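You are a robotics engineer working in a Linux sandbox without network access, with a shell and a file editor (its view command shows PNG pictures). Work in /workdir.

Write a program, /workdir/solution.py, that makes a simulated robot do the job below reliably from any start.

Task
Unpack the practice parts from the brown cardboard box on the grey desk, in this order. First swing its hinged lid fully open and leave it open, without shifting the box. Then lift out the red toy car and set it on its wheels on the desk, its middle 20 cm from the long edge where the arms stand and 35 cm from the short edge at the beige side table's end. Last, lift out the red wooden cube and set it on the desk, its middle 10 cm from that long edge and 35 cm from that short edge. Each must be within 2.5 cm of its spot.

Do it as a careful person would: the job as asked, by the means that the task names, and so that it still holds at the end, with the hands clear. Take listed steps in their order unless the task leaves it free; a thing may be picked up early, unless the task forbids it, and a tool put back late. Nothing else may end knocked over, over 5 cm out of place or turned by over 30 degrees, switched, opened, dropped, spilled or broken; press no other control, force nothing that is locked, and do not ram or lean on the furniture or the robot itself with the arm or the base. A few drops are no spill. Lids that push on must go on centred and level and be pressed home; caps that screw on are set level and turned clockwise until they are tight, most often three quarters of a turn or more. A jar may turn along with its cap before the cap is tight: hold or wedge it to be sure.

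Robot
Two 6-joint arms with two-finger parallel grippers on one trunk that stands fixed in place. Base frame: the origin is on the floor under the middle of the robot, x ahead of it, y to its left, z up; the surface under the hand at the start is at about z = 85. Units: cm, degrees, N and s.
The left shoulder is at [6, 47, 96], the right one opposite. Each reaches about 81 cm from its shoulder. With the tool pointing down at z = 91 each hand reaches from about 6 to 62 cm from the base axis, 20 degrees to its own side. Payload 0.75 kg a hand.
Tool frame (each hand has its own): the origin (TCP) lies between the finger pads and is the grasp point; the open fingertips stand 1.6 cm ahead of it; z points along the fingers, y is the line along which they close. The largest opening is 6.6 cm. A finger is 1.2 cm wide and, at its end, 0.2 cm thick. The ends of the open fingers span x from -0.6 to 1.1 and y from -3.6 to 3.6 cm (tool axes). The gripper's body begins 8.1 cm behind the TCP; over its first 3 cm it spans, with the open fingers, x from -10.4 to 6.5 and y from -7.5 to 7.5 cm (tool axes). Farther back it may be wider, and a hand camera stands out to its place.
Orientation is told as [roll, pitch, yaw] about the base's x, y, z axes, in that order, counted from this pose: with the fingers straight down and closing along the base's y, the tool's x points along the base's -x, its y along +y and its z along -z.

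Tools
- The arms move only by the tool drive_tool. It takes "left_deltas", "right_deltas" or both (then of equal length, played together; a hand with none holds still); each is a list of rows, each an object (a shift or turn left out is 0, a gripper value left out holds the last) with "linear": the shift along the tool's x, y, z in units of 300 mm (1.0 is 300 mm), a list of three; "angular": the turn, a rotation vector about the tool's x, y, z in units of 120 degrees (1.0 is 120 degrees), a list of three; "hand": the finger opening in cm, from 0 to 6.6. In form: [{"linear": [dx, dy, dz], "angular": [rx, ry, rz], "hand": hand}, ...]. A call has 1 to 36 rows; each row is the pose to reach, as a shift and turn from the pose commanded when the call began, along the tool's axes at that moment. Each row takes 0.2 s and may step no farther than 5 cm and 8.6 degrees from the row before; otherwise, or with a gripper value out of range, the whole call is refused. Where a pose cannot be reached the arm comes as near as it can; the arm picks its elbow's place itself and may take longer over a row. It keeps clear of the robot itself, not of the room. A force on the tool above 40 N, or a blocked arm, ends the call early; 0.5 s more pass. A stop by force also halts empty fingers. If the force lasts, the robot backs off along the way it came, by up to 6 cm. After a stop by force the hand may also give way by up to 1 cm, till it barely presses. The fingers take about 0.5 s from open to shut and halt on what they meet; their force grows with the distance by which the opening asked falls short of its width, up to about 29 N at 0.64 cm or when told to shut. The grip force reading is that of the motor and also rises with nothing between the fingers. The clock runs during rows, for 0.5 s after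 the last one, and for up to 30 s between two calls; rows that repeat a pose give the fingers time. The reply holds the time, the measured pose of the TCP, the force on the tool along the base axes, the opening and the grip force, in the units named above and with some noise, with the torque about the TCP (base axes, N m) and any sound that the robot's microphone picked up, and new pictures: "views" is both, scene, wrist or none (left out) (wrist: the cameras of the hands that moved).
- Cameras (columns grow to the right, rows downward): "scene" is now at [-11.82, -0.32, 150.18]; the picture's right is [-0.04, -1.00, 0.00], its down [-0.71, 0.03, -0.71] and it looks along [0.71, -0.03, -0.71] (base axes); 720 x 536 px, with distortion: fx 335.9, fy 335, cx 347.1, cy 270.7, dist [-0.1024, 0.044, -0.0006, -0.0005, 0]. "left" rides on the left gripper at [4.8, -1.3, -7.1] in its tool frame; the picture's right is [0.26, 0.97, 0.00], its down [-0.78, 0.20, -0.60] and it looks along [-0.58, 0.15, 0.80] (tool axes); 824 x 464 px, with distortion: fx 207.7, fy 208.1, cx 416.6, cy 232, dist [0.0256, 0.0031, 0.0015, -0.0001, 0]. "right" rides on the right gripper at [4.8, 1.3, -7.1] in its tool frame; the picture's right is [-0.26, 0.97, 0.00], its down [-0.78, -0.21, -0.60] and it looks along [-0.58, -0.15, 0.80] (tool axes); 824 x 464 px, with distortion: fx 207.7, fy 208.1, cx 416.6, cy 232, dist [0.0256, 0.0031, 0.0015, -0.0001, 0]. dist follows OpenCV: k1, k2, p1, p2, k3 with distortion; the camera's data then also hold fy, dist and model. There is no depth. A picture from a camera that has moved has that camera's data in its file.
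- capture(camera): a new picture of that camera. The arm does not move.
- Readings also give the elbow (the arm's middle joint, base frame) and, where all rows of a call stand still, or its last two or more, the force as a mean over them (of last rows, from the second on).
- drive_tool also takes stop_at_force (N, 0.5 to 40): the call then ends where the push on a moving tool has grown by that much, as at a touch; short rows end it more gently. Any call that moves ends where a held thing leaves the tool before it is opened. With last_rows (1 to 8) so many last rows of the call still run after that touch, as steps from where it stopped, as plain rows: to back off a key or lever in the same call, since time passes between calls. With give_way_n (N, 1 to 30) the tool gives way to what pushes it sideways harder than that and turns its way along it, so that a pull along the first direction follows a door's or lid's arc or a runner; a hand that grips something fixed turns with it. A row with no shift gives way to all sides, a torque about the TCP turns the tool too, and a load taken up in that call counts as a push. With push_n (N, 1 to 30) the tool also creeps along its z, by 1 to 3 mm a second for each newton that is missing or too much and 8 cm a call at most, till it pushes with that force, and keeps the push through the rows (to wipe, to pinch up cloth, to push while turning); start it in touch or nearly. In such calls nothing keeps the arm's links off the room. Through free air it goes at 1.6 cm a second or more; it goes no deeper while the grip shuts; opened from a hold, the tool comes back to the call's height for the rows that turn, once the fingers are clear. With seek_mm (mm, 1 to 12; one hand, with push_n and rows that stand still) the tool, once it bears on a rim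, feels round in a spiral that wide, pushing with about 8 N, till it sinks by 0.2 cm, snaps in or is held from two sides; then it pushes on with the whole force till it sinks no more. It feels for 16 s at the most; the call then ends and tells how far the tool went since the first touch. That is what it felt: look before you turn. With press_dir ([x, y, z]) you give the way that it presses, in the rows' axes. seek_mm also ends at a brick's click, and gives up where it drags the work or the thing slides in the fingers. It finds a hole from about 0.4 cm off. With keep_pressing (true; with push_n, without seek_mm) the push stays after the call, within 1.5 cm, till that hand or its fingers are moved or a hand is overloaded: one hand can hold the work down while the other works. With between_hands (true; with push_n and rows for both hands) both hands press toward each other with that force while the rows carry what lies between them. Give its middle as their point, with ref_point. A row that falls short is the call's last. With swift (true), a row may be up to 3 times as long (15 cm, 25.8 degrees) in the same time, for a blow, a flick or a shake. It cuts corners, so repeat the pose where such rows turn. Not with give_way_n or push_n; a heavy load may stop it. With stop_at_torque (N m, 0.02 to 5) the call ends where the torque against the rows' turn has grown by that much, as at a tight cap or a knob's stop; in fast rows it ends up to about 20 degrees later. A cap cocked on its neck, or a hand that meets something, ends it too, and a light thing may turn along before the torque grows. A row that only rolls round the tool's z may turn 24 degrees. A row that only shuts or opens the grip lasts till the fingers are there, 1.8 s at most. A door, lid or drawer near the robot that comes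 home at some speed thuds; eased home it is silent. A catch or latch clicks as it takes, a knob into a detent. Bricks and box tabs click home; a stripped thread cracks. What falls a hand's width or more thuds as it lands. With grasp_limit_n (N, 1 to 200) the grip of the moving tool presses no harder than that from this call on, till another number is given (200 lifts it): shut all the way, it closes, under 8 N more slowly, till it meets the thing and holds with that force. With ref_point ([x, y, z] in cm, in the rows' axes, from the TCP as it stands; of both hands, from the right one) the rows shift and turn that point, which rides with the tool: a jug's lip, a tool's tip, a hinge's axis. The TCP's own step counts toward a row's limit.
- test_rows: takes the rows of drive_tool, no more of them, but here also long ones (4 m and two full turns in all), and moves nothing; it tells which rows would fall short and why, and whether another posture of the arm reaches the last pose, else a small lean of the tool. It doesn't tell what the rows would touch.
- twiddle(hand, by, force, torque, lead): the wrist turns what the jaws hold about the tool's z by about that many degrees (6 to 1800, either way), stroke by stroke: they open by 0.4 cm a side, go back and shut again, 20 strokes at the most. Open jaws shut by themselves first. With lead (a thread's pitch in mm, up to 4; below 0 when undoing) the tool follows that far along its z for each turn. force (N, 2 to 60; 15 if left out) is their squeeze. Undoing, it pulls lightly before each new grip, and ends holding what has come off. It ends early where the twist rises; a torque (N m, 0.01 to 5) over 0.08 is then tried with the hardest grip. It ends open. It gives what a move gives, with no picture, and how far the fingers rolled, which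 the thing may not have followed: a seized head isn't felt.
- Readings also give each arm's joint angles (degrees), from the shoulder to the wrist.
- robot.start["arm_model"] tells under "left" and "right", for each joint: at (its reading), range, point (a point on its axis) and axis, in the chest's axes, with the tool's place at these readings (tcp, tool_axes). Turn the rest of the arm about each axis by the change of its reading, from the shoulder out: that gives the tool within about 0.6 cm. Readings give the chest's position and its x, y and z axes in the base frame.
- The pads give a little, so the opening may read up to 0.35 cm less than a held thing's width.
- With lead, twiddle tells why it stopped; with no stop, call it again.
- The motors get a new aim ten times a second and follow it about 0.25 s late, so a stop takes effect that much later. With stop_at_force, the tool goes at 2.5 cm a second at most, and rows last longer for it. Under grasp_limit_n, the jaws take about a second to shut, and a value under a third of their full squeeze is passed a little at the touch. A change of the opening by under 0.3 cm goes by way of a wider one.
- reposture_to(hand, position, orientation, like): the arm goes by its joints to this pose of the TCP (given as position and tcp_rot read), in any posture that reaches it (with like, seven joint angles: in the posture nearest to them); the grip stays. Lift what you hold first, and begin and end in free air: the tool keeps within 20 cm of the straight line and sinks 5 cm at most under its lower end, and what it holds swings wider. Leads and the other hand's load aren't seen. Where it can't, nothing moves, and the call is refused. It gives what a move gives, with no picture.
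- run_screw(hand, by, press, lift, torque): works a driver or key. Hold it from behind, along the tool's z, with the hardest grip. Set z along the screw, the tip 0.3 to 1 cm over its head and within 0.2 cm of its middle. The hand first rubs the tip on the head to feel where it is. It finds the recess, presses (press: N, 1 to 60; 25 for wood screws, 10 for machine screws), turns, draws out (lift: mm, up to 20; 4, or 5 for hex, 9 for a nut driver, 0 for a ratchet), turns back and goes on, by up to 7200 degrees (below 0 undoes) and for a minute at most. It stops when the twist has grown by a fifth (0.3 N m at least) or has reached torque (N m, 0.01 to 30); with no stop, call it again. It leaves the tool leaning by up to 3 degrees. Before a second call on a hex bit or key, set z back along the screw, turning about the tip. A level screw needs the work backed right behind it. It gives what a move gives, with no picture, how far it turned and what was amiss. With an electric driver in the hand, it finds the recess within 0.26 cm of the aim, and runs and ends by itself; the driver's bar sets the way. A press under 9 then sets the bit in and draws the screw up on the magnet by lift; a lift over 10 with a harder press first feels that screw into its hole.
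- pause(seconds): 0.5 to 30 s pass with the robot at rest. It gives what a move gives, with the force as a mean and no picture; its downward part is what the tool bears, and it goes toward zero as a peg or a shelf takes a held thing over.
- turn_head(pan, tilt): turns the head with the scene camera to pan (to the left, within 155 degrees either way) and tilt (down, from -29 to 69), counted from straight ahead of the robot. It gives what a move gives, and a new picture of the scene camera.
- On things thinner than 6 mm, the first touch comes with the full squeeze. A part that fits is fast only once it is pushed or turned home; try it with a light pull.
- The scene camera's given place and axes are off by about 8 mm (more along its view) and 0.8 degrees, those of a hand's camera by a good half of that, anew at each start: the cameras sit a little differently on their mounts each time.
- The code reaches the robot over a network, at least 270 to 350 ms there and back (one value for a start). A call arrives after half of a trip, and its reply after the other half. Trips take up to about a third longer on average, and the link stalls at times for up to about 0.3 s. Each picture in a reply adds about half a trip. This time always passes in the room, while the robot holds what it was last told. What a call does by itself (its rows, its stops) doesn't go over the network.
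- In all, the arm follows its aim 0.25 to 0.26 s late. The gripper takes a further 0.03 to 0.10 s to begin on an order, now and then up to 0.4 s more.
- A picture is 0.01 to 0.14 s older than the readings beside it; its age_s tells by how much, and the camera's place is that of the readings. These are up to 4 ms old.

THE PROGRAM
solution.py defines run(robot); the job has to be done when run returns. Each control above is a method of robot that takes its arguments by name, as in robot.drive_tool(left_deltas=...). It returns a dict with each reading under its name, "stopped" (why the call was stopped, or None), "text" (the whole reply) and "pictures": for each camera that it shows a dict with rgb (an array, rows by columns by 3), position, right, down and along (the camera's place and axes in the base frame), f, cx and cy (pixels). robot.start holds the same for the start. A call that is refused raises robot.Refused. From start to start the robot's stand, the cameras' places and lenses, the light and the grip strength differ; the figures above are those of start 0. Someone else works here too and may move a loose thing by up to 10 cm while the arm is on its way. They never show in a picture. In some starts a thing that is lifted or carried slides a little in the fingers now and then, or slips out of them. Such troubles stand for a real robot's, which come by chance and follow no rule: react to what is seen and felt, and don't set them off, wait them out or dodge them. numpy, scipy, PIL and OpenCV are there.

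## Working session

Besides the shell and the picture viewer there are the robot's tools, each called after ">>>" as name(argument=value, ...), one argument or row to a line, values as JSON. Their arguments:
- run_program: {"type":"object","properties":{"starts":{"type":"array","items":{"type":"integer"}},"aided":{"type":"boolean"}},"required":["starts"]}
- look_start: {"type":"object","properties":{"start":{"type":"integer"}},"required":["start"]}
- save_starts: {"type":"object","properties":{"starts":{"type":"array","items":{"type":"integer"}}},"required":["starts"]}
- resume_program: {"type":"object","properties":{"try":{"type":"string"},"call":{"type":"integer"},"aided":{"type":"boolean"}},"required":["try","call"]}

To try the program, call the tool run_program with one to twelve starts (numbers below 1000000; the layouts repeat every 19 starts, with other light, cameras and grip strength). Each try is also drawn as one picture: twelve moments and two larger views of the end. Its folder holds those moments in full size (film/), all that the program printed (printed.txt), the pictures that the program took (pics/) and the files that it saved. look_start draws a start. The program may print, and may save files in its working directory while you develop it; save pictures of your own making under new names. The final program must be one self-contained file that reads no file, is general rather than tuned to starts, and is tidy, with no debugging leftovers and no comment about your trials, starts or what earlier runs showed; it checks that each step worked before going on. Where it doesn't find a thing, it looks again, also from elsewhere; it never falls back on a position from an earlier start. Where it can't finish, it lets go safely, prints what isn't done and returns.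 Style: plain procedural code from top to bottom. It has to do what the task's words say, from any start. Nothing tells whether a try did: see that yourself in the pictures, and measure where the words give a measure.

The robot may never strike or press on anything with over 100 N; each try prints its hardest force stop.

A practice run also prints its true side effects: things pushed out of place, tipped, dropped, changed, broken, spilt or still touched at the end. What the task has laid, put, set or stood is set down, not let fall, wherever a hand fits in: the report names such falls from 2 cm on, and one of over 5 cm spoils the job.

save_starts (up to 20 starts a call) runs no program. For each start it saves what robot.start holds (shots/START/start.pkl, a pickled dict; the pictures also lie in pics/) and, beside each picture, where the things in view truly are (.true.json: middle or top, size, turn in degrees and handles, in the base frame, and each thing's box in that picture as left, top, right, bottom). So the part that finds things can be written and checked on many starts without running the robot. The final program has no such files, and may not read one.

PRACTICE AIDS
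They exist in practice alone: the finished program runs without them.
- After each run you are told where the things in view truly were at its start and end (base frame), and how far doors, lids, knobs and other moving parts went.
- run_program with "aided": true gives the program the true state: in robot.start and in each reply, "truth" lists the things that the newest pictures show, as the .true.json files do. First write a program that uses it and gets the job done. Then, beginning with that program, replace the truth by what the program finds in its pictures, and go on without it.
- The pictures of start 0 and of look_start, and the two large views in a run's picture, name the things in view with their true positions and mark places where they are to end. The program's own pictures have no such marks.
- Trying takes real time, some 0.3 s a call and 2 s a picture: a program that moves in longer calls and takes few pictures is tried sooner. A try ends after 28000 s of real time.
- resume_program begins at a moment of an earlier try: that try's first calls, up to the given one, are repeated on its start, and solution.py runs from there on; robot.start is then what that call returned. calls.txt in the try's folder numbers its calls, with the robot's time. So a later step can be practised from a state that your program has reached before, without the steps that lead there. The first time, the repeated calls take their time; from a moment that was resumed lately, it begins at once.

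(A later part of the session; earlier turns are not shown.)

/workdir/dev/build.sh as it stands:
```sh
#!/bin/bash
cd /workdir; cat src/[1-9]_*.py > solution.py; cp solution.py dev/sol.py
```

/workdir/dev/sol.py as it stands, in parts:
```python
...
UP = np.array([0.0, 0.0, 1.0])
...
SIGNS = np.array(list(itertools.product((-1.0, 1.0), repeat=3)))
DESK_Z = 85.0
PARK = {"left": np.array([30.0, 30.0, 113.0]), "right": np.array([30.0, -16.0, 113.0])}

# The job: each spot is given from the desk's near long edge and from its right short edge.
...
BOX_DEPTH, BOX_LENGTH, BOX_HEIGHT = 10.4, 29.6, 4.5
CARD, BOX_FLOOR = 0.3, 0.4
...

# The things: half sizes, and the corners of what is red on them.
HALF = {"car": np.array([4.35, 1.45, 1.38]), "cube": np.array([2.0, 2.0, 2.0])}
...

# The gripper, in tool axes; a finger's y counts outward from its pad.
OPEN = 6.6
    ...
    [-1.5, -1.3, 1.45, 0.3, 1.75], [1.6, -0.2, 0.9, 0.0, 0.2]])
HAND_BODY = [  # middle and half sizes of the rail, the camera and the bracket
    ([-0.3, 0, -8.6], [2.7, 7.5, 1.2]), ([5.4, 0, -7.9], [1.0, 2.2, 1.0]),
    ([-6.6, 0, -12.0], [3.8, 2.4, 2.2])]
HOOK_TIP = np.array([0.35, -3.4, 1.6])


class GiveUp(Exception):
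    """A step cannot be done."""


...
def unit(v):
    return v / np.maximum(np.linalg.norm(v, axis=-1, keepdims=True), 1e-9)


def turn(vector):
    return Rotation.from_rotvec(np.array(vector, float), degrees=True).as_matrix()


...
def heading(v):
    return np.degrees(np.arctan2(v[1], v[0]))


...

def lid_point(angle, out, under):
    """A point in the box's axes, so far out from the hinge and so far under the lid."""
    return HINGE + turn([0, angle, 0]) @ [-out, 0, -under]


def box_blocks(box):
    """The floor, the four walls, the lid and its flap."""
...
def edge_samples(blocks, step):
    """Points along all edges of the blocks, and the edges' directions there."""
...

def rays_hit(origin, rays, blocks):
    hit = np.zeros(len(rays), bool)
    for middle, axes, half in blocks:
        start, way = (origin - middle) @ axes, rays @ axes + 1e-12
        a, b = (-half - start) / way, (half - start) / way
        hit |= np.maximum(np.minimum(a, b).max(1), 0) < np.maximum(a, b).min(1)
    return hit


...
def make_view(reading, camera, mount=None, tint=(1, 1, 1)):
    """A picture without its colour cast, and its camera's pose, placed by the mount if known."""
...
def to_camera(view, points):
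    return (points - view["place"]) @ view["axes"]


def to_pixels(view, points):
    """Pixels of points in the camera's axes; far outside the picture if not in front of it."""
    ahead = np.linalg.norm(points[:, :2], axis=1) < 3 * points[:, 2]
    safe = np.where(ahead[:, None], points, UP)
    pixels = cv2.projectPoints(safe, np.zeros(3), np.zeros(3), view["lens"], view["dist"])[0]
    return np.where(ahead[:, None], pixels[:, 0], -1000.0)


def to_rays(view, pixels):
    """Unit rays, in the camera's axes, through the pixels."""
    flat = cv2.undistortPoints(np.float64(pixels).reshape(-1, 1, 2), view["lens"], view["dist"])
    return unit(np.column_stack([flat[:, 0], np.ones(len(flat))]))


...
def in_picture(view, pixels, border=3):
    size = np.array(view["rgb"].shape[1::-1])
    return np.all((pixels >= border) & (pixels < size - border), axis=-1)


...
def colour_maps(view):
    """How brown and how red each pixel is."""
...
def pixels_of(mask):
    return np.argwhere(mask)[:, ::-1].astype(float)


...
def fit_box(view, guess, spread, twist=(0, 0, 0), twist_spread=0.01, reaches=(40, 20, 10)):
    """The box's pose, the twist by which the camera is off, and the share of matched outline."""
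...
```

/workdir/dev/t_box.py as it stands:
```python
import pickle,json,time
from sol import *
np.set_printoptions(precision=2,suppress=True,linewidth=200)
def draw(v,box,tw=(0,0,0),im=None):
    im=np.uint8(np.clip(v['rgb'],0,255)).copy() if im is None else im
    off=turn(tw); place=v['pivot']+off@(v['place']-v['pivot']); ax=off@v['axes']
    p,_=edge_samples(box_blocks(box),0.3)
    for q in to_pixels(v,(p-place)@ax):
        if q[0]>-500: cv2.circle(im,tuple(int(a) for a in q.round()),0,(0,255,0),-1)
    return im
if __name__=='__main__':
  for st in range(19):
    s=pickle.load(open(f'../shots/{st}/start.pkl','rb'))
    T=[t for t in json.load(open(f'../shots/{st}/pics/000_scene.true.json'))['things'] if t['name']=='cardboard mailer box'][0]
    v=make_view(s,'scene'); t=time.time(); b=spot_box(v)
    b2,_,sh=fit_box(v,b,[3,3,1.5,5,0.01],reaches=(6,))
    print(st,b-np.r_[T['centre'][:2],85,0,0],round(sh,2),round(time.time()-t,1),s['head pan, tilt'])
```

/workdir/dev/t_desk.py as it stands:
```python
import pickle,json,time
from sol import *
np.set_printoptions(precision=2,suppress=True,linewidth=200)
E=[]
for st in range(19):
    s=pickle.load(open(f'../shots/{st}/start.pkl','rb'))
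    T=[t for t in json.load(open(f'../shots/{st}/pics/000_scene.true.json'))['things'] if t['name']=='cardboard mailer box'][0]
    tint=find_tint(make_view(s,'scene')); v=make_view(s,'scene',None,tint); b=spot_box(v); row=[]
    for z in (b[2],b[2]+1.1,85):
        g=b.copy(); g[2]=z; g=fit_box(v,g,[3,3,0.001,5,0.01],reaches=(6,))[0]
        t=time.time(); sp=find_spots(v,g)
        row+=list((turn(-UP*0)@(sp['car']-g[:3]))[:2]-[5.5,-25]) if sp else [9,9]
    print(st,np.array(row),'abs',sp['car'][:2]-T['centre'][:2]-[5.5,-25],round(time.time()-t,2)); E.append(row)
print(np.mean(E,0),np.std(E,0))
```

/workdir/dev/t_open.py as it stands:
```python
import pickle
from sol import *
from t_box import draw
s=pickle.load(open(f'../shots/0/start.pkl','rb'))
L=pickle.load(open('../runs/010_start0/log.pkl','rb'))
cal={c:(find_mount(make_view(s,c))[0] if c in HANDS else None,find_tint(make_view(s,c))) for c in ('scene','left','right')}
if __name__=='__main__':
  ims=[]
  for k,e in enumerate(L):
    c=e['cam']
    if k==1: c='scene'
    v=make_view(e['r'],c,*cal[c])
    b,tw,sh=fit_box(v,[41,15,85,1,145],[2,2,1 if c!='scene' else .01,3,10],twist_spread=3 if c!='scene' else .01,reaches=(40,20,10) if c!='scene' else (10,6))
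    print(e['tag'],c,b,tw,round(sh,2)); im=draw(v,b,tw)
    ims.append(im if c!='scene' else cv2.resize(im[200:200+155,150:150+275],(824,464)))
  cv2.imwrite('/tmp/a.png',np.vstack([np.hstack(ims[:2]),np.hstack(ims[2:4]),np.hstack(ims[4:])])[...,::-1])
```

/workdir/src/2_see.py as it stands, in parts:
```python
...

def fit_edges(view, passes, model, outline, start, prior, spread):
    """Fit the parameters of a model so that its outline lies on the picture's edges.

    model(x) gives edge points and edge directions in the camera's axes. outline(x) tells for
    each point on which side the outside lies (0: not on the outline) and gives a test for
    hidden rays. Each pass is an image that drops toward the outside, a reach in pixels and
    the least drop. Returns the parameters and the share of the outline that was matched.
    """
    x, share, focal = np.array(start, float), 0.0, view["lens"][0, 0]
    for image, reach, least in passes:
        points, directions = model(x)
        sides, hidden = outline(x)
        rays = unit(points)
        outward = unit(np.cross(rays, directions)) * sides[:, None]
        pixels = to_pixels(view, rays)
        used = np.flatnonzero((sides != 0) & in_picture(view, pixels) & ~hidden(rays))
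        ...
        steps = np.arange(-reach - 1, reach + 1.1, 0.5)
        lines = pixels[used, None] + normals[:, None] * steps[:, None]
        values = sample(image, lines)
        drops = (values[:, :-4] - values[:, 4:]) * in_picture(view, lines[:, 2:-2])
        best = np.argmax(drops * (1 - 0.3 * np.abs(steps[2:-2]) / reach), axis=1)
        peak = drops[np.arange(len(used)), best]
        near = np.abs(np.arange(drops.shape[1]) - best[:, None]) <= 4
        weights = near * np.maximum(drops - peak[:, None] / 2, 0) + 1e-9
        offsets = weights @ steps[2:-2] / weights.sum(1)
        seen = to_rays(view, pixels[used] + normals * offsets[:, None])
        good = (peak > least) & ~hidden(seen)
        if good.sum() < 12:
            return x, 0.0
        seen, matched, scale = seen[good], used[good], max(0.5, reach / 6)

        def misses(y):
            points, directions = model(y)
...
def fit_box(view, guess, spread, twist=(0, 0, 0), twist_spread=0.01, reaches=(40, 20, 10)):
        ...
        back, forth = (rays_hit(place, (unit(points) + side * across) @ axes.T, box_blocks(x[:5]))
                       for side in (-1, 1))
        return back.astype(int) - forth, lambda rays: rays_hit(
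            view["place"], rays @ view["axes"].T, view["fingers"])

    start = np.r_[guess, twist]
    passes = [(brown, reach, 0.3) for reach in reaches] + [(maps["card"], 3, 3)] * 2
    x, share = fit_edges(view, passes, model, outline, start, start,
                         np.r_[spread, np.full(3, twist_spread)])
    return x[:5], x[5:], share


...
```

```bash
cd /workdir/dev && python - <<'E'
p='../src/1_head.py'; s=open(p).read()
s=s.replace('''PARK = {"left": np.array([30.0, 30.0, 113.0]), "right": np.array([30.0, -16.0, 113.0])}
''','''PARK = {"left": np.array([28.0, 40.0, 108.0]), "right": np.array([28.0, -38.0, 108.0])}
HEAD_POSES = ((-8, 52), (-22, 46), (10, 56), (-8, 38))

# The arms: shoulder to wrist when stretched and at most in use, and wrist to TCP.
ARM_LENGTH, MOST_SPAN, HAND_LENGTH = 60.6, 59.3, 20.0
MOST_ROLL = 162.0
''')
a=s.index('# The things'); b=s.index('# The gripper')
s=s[:a]+'''# The things: half sizes, the corners of what is red on them, and how much of that looks red.
HALF = {"car": np.array([4.35, 1.45, 1.38]), "cube": np.array([2.0, 2.0, 2.0])}
SHAPE = {
    "car": np.vstack([SIGNS * [4.28, 1.42, 0.55] + [0, 0, -0.3],
                      SIGNS * [1.2, 1.2, 0.5] + [-0.68, 0, 0.86]]),
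    "cube": SIGNS * 1.95,
}
FILL = {"car": 0.65, "cube": 0.9}
WAYS = np.array([[np.cos(a), np.sin(a)] for a in np.radians(np.arange(0, 360, 15))])

'''+s[b:]
s=s.replace('''    ([-6.6, 0, -12.0], [3.8, 2.4, 2.2])]
HOOK_TIP = np.array([0.35, -3.4, 1.6])
''','''    ([-6.6, 0, -12.0], [3.8, 2.4, 2.2]), ([0, 0, -15.0], [3.5, 3.5, 5.0])]

# The hook: the left hand with one finger above the other, and that lower finger's tip.
HOOK_LEVEL = np.array([[0.0, 0.0, 1.0], [1.0, 0.0, 0.0], [0.0, 1.0, 0.0]])
HOOK_TIP = np.array([0.35, -3.3, 1.68])
HOOK_PITCH = 37.0
''')
s=s.replace("of the rail, the camera and the bracket","of the rail, the camera, the bracket and the wrist")
s=s.replace('''class GiveUp(Exception):
    """A step cannot be done."""
''','''class Setback(Exception):
    """An attempt went wrong; the hand backs off and the step begins again with a new look."""


class GiveUp(Exception):
    """A step cannot be done."""
''')
s=s.replace('''def rays_hit(origin, rays, blocks):
''','''def rays_hit(origin, rays, blocks, length=np.inf):
''')
s=s.replace("np.maximum(np.minimum(a, b).max(1), 0) < np.maximum(a, b).min(1)","np.minimum(a, b).max(1).clip(0) < np.maximum(a, b).min(1).clip(max=length)")
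s=s.replace('''def lid_point(''','''def in_box_axes(box, point):
    return (point - box[:3]) @ turn(UP * box[3])


def is_in_box(box, point):
    return np.all(np.abs(in_box_axes(box, point)[:2]) < [BOX_DEPTH / 2, BOX_LENGTH / 2])


def floor_under(box, point):
    return box[2] + BOX_FLOOR * is_in_box(box, point)


def lid_point(''')
open(p,'w').write(s)
E
cat > ../src/3_things.py <<'E'
def red_rays(view):
    """Unit rays, in the base's axes, through the picture's red pixels."""
    red = cv2.morphologyEx(np.uint8(colour_maps(view)["red"]), cv2.MORPH_OPEN, np.ones((2, 2)))
    pixels = pixels_of(red)
    return to_rays(view, pixels) @ view["axes"].T if len(pixels) else np.zeros((0, 3))


def fit_thing(view, reds, name, guess, height_spread, blocks, margins=(2.0, 1.2, 0.6)):
    """Fit a thing near a guessed pose to the red outline, minding what the blocks hide.

    Returns its pose, the outline's misfit in cm, which red rays it covers and how many more
    there should be; None if nothing red is there.
    """
    place, x = view["place"], np.zeros(4)

    def corners(y):
        return guess[0] + y[:3] + SHAPE[name] @ (turn(UP * y[3]) @ guess[1]).T

    for margin in margins:
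        sight = guess[0] + x[:3] - place
        side = unit(np.cross(sight, view["axes"][:, 1]))
        frame = np.column_stack([side, np.cross(unit(sight), side), unit(sight)])

        def extents(rays):
            local = rays @ frame
            return np.linalg.norm(sight) * local[:, :2] / local[:, 2:].clip(0.05) @ WAYS.T

        model, red = extents(corners(x) - place), extents(reds)
        covered = np.all(red < model.max(0) + margin, axis=1)
        if covered.sum() < 20:
            return None
        seen = red[covered].max(0)
        hidden = rays_hit(place, corners(x) - place, blocks, 1.0)
        hidden |= ~in_picture(view, to_pixels(view, to_camera(view, corners(x))))
        doubt = np.where(hidden[model.argmax(0)], 0.15, 1.0)

        def misses(y):
            miss = extents(corners(y) - place).max(0) - seen
            return np.where(miss > 0, doubt * miss, miss)

        x = least_squares(lambda y: np.r_[misses(y) / 0.3, y / [5, 5, height_spread, 60]], x,
                          x_scale=[1, 1, 1, 10], loss="soft_l1", max_nfev=12).x
    covered = np.all(red < extents(corners(x) - place).max(0) + 0.4, axis=1)
    outline = cv2.convexHull(np.float32(to_pixels(view, to_camera(view, corners(x)))))
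    due = FILL[name] * cv2.contourArea(outline) * (1 - 0.7 * hidden.mean())
    return {"pose": (guess[0] + x[:3], turn(UP * x[3]) @ guess[1]), "covered": covered,
            "misfit": np.sqrt(np.mean(misses(x) ** 2)), "due": due,
            "lack": max(0.0, due - covered.sum())}


def is_good(fit):
    return fit is not None and fit["misfit"] < 0.45 and fit["lack"] < 0.4 * fit["due"]


def find_things(view, box):
    """The poses of the car and the cube that together best explain the red on the desk."""
    reds = red_rays(view)
    ground = view["place"] + reds * ((box[2] + 2 - view["place"][2]) / reds[:, 2:].clip(max=-0.01))
    within = np.all(np.abs(in_box_axes(box, ground)[:, :2] - [-3, -15]) < [22, 45], axis=1)
    reds, ground = reds[within], ground[within]
    blocks = box_blocks(box)[1:] + view["fingers"]
    fits = {"car": [None], "cube": [None]}
    unused = np.ones(len(reds), bool)
    for _ in range(8):
        if unused.sum() < 12:
            break
        some = ground[unused][::1 + unused.sum() // 300]
        seed = some[np.argmax((np.linalg.norm(some[:, None] - some, axis=2) < 2).sum(1))]
        near = np.linalg.norm(ground - seed, axis=1) < 4.0
        unused &= ~near
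        for name, yaws in (("car", range(0, 360, 45)), ("cube", (0, 45))):
            middle = ground[near].mean(0)
            middle[2] = floor_under(box, middle) + HALF[name][2]
            tried = (fit_thing(view, reds, name, (middle, turn(UP * yaw)), 0.05, blocks)
                     for yaw in yaws)
            fits[name] += filter(is_good, tried)

    def worth(pair):
        found = [fit for fit in pair if fit]
        if len(found) == 2 and np.linalg.norm(found[0]["pose"][0] - found[1]["pose"][0]) < 3:
            return -np.inf
        covered = np.any([fit["covered"] for fit in found], axis=0).sum()
        return covered - sum(fit["lack"] + fit["misfit"] * fit["due"] for fit in found)

    pair = max(itertools.product(*fits.values()), key=worth)
    return {name: fit["pose"] for name, fit in zip(fits, pair) if fit}


E
./build.sh; cat > t_things.py <<'E'
import time
from sol import *
from t_open import L,cal
np.set_printoptions(precision=2,suppress=True,linewidth=200)
for e in L:
  for c in (e['cam'],'scene'):
    v=make_view(e['r'],c,*cal[c]); sc=c=='scene'
    b,tw,sh=fit_box(v,[41,15,85,1,149],[2,2,.01 if sc else 1,3,.5],twist_spread=.01 if sc else 3,reaches=(10,6) if sc else (40,20,10))
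    off=turn(tw); v['place']=v['pivot']+off@(v['place']-v['pivot']); v['axes']=off@v['axes']
    t=time.time(); T=find_things(v,b); t=time.time()-t
    o=[]
    for n,p in T.items():
        f=fit_thing(v,red_rays(v),n,p,.3,box_blocks(b)[1:]+v['fingers'])
        o.append(f"{n} {in_box_axes(b,p[0])} {heading(p[1][:,0])-b[3]:.0f} dz {f['pose'][0][2]-p[0][2]:.2f} m {f['misfit']:.2f} {f['covered'].sum()/f['due']:.2f}")
    print(e['tag'],c,round(sh,2),*o,round(t,1))
E
python t_things.py
```

```text
x right 0.79 car [-0.21 -5.53  1.77] 87 dz -0.24 m 0.20 1.29 cube [-0.09  8.41  2.4 ] -4 dz 0.01 m 0.16 1.24 0.4
x scene 0.5 car [-1.01 -6.58  1.78] 78 dz -0.14 m 0.27 1.27 cube [-0.19  6.44  2.4 ] 54 dz -0.02 m 0.11 1.15 0.3
y right 0.79 car [-0.07 -4.98  1.77] 88 dz -0.95 m 0.22 1.32 cube [-0.17  8.36  2.4 ] 0 dz -0.01 m 0.16 1.20 0.4
y scene 0.51 car [-1.13 -6.47  1.78] -96 dz -0.15 m 0.26 1.32 cube [-0.62  6.29  2.4 ] 92 dz -0.02 m 0.12 1.14 0.3
car left 0.69 car [ 0.12 -5.72  1.77] 89 dz -0.21 m 0.07 1.43 0.2
car scene 0.46 car [-1.14 -6.45  1.78] -97 dz -0.15 m 0.25 1.20 cube [-0.7   6.35  2.4 ] 3 dz -0.02 m 0.11 1.17 0.3
car left 0.83 car [ 0.09 -5.95  1.75] -89 dz -0.38 m 0.08 1.26 0.3
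car scene 0.47 car [ 0.39 -8.33  1.78] -173 dz -0.24 m 0.90 0.55 cube [-0.63  6.32  2.4 ] 3 dz -0.02 m 0.12 1.23 0.4
car left 0.86 car [ 0.11 -5.86  1.78] -90 dz -0.06 m 0.05 1.31 cube [0.12 7.46 2.4 ] 0 dz -0.01 m 0.05 1.35 0.6
car scene 0.48 car [-0.98 -6.53  1.78] 78 dz -0.15 m 0.26 1.15 cube [-0.19  6.47  2.4 ] 54 dz -0.02 m 0.11 1.16 0.4
cube left 0.69 car [ 0.32 -6.45  1.76] -88 dz -0.51 m 0.14 1.44 cube [0.11 6.73 2.4 ] -1 dz 1.14 m 0.33 1.03 0.5
cube scene 0.51 car [-0.91 -6.65  1.78] 78 dz -0.14 m 0.25 1.24 cube [-0.87  6.07  2.4 ] -4 dz -0.05 m 0.19 1.04 0.3
```

```bash
cd /workdir/dev && cat > t_sc.py <<'E'
from sol import *
from t_open import L,cal,s
np.set_printoptions(precision=2,suppress=True,linewidth=200)
def big(v,b,things={},k=5):
    c=to_pixels(v,to_camera(v,np.array([b[:3]+[4,0,4]])))[0].astype(int); x0,y0=c-[85,55]
    im=np.uint8(np.clip(cv2.resize(v['rgb'][y0:y0+110,x0:x0+170]*1.3,None,fx=k,fy=k,interpolation=cv2.INTER_CUBIC),0,255))
    p,_=edge_samples(box_blocks(b),0.4)
    for q in to_pixels(v,to_camera(v,p)): cv2.circle(im,tuple(int(a) for a in ((q-[x0,y0]+.5)*k)),1,(0,255,0),-1)
    for n,(m,A) in things.items():
        for q in to_pixels(v,to_camera(v,m+SHAPE[n]@A.T)): cv2.circle(im,tuple(int(a) for a in ((q-[x0,y0]+.5)*k)),2,(0,255,255),-1)
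    return im
ims=[]
for r,lid in ((s,0),(L[0]['r'],149)):
  for zs in (.01,3):
    v=make_view(r,'scene',*cal['scene'])
    b,tw,sh=fit_box(v,[40,14,85,1,lid],[2,2,zs,3,.5],reaches=(10,6)); T=find_things(v,b) if lid else {}
    print(b,sh,{n:in_box_axes(b,p[0]) for n,p in T.items()}); ims.append(big(v,b,T))
cv2.imwrite('/tmp/a.png',np.vstack([np.hstack(ims[:2]),np.hstack(ims[2:])])[...,::-1])
E
python t_sc.py
```

```text
[38.77 13.75 85.   -0.5  -0.1 ] 0.7350427350427351 {}
[40.45 13.77 82.84  0.53  0.14] 1.0 {}
[ 39.49  13.67  85.     2.09 149.11] 0.5029761904761905 {'car': array([-1.01, -6.58,  1.78]), 'cube': array([-0.19,  6.44,  2.4 ])}
[ 40.7   13.78  83.38   1.65 149.05] 0.7283236994219653 {'car': array([-0.76, -6.42,  1.78]), 'cube': array([-0.43,  6.84,  2.4 ])}
```

View /tmp/a.png

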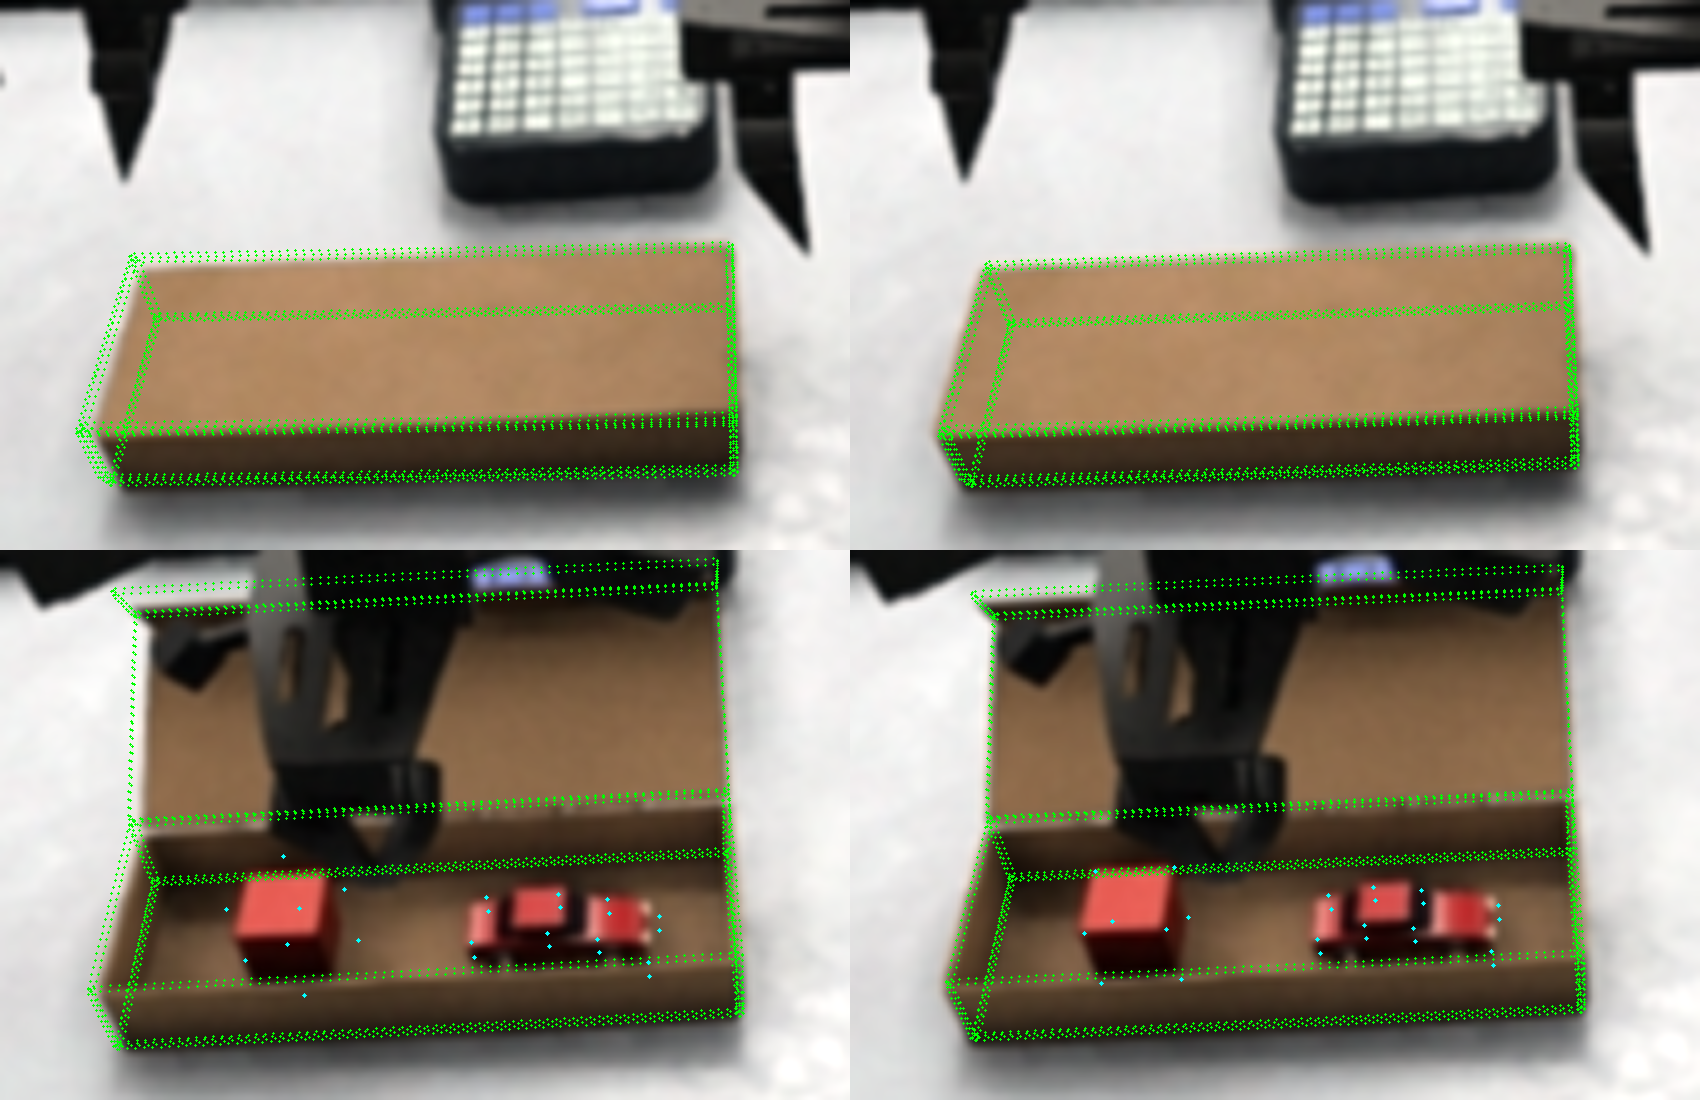

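```bash
cd /workdir/dev && python - <<'E'
p='../src/2_see.py'; s=open(p).read()
s=s.replace("def fit_edges(view, passes, model, outline, start, prior, spread):","def fit_edges(view, passes, model, outline, start, prior, spread, bleed=0.0):")
s=s.replace("""    the least drop. Returns the parameters and the share of the outline that was matched.
""","""    the least drop. Bleed is how far, in pixels, the bright outside eats into the outline.
    Returns the parameters and the share of the outline that was matched.
""")
s=s.replace("offsets = weights @ steps[2:-2] / weights.sum(1)","offsets = weights @ steps[2:-2] / weights.sum(1) + bleed")
s=s.replace("np.r_[spread, np.full(3, twist_spread)])","np.r_[spread, np.full(3, twist_spread)], bleed=0.4)")
open(p,'w').write(s)
p='../src/1_head.py'; s=open(p).read()
a=s.index('SHAPE = {'); b=s.index('FILL =')
s=s[:a]+'''SHAPE = {"car": [([0, 0, -0.3], [4.28, 1.42, 0.55]), ([-0.68, 0, 0.86], [1.2, 1.2, 0.5])],
         "cube": [([0, 0, 0], [1.95, 1.95, 1.95])]}
'''+s[b:]
s=s.replace("half sizes, the corners of what is red on them,","half sizes, middles and half sizes of their red parts,")
s=s.replace('''def rays_hit(''','''def frame_points(parts, step):
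    """The corners of upright blocks, each a middle and half sizes, and points on their edges."""
    blocks = [(np.array(middle), np.eye(3), np.array(half)) for middle, half in parts]
    return np.vstack([edge_samples(blocks, step)[0]]
                     + [middle + SIGNS * half for middle, _, half in blocks])


def rays_hit(''')
open(p,'w').write(s)
p='../src/3_things.py'; s=open(p).read()
s=s.replace('''    place, x = view["place"], np.zeros(4)

    def corners(y):
        return guess[0] + y[:3] + SHAPE[name] @ (turn(UP * y[3]) @ guess[1]).T
''','''    place, shape, x = view["place"], frame_points(SHAPE[name], 0.5), np.zeros(4)

    def points(y):
        return guess[0] + y[:3] + shape @ (turn(UP * y[3]) @ guess[1]).T
''').replace("corners(","points(")
s=s.replace('''        doubt = np.where(hidden[model.argmax(0)], 0.15, 1.0)

        def misses(y):
            miss = extents(points(y) - place).max(0) - seen
            return np.where(miss > 0, doubt * miss, miss)
''','''        if hidden.all():
            return None
        weights = np.where(hidden[model.argmax(0)], 0.5, 1.0)

        def misses(y):
            return weights * (extents(points(y)[~hidden] - place).max(0) - seen)
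''')
s=s.replace("margins=(2.0, 1.2, 0.6)","margins=(2.0, 1.2, 0.8, 0.6)")
s=s.replace('''    outline = cv2.convexHull(np.float32(to_pixels(view, to_camera(view, points(x)))))
    due = FILL[name] * cv2.contourArea(outline) * (1 - 0.7 * hidden.mean())
''','''    outline = np.float32(to_pixels(view, to_camera(view, points(x)[~hidden])))
    due = FILL[name] * cv2.contourArea(cv2.convexHull(outline))
''')
open(p,'w').write(s)
E
./build.sh; python t_desk.py | tail -1; python t_box.py | awk '{gsub(/[\[\]]/," "); s+=$4; q+=$4*$4} END{print "z",s/NR, sqrt(q/NR-s*s/NR/NR)}'; sed -i 's/.01 if sc else 1,3/1.5 if sc else 1,3/' t_things.py; python t_things.py
```

```text
[-0.1   0.07  0.13  0.88 -0.01  0.36] [0.24 0.5  0.23 0.47 0.3  0.58]
z -0.228125 0.582025
x right 0.81 car [-0.11 -5.5   1.77] 86 dz -0.29 m 0.21 1.28 cube [0.05 8.31 2.4 ] -4 dz -0.03 m 0.15 1.23 0.6
x scene 0.72 car [-0.52 -6.36  1.78] -97 dz -0.18 m 0.24 1.25 cube [0.04 6.82 2.4 ] 84 dz -0.18 m 0.29 0.99 0.4
y right 0.81 car [ 0.04 -4.94  1.77] 88 dz -1.12 m 0.23 1.31 cube [-0.01  8.26  2.4 ] 0 dz -0.05 m 0.16 1.19 0.7
y scene 0.75 car [-0.51 -6.34  1.78] -97 dz -0.18 m 0.21 1.28 cube [0.18 6.81 2.4 ] 84 dz -0.19 m 0.31 0.96 0.6
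car left 0.86 car [ 0.13 -5.76  1.77] 89 dz -0.29 m 0.07 1.42 0.4
car scene 0.6 car [-0.57 -6.37  1.78] 81 dz -0.18 m 0.22 1.17 cube [0.38 6.9  2.39] -2 dz -0.29 m 0.35 1.01 0.4
car left 0.94 car [ 0.09 -5.97  1.75] -89 dz -0.41 m 0.08 1.26 0.4
car scene 0.7 cube [-0.25  6.75  2.4 ] 2 dz -0.05 m 0.14 1.13 0.5
car left 0.9 car [ 0.14 -5.87  1.78] -90 dz -0.04 m 0.06 1.21 cube [0.2  7.45 2.4 ] 1 dz 0.08 m 0.16 1.27 1.0
car scene 0.66 car [-0.47 -6.32  1.77] -97 dz -0.24 m 0.25 1.10 cube [0.03 6.81 2.4 ] 84 dz -0.18 m 0.29 1.00 0.6
cube left 0.72 car [ 0.28 -6.26  1.76] -88 dz -0.52 m 0.14 1.44 cube [0.1 6.9 2.4] -1 dz 0.88 m 0.31 1.06 0.8
cube scene 0.68 car [-0.5  -6.37  1.78] -98 dz -0.17 m 0.21 1.20 cube [-0.49  6.57  2.4 ] 84 dz -0.08 m 0.20 0.99 0.5Traceback (most recent call last):
  File "/workdir/dev/t_box.py", line 16, in <module>
    b2,_,sh=fit_box(v,b,[3,3,1.5,5,0.01],reaches=(6,))
            ~~~~~~~^^^^^^^^^^^^^^^^^^^^^^^^^^^^^^^^^^^
  File "/workdir/dev/sol.py", line 390, in fit_box
    x, share = fit_edges(view, passes, model, outline, start, start,
               ~~~~~~~~~^^^^^^^^^^^^^^^^^^^^^^^^^^^^^^^^^^^^^^^^^^^^
                         np.r_[spread, np.full(3, twist_spread)], bleed=0.4)
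                         ^^^^^^^^^^^^^^^^^^^^^^^^^^^^^^^^^^^^^^^^^^^^^^^^^^^
  File "/workdir/dev/sol.py", line 287, in fit_edges
    points, directions = model(x)
                         ~~~~~^^^
  File "/workdir/dev/sol.py", line 375, in model
    place, axes = camera(x)
                  ~~~~~~^^^
  File "/workdir/dev/sol.py", line 371, in camera
    off = turn(x[5:])
  File "/workdir/dev/sol.py", line 77, in turn
    return Rotation.from_rotvec(np.array(vector, float), degrees=True).as_matrix()
           ~~~~~~~~~~~~~~~~~~~~^^^^^^^^^^^^^^^^^^^^^^^^^^^^^^^^^^^^^^^
  File "scipy/spatial/transform/_rotation.pyx", line 1280, in scipy.spatial.transform._rotation.Rotation.from_rotvec
ValueError: Expected `rot_vec` to have shape (3,) or (N, 3), got (0,)
```

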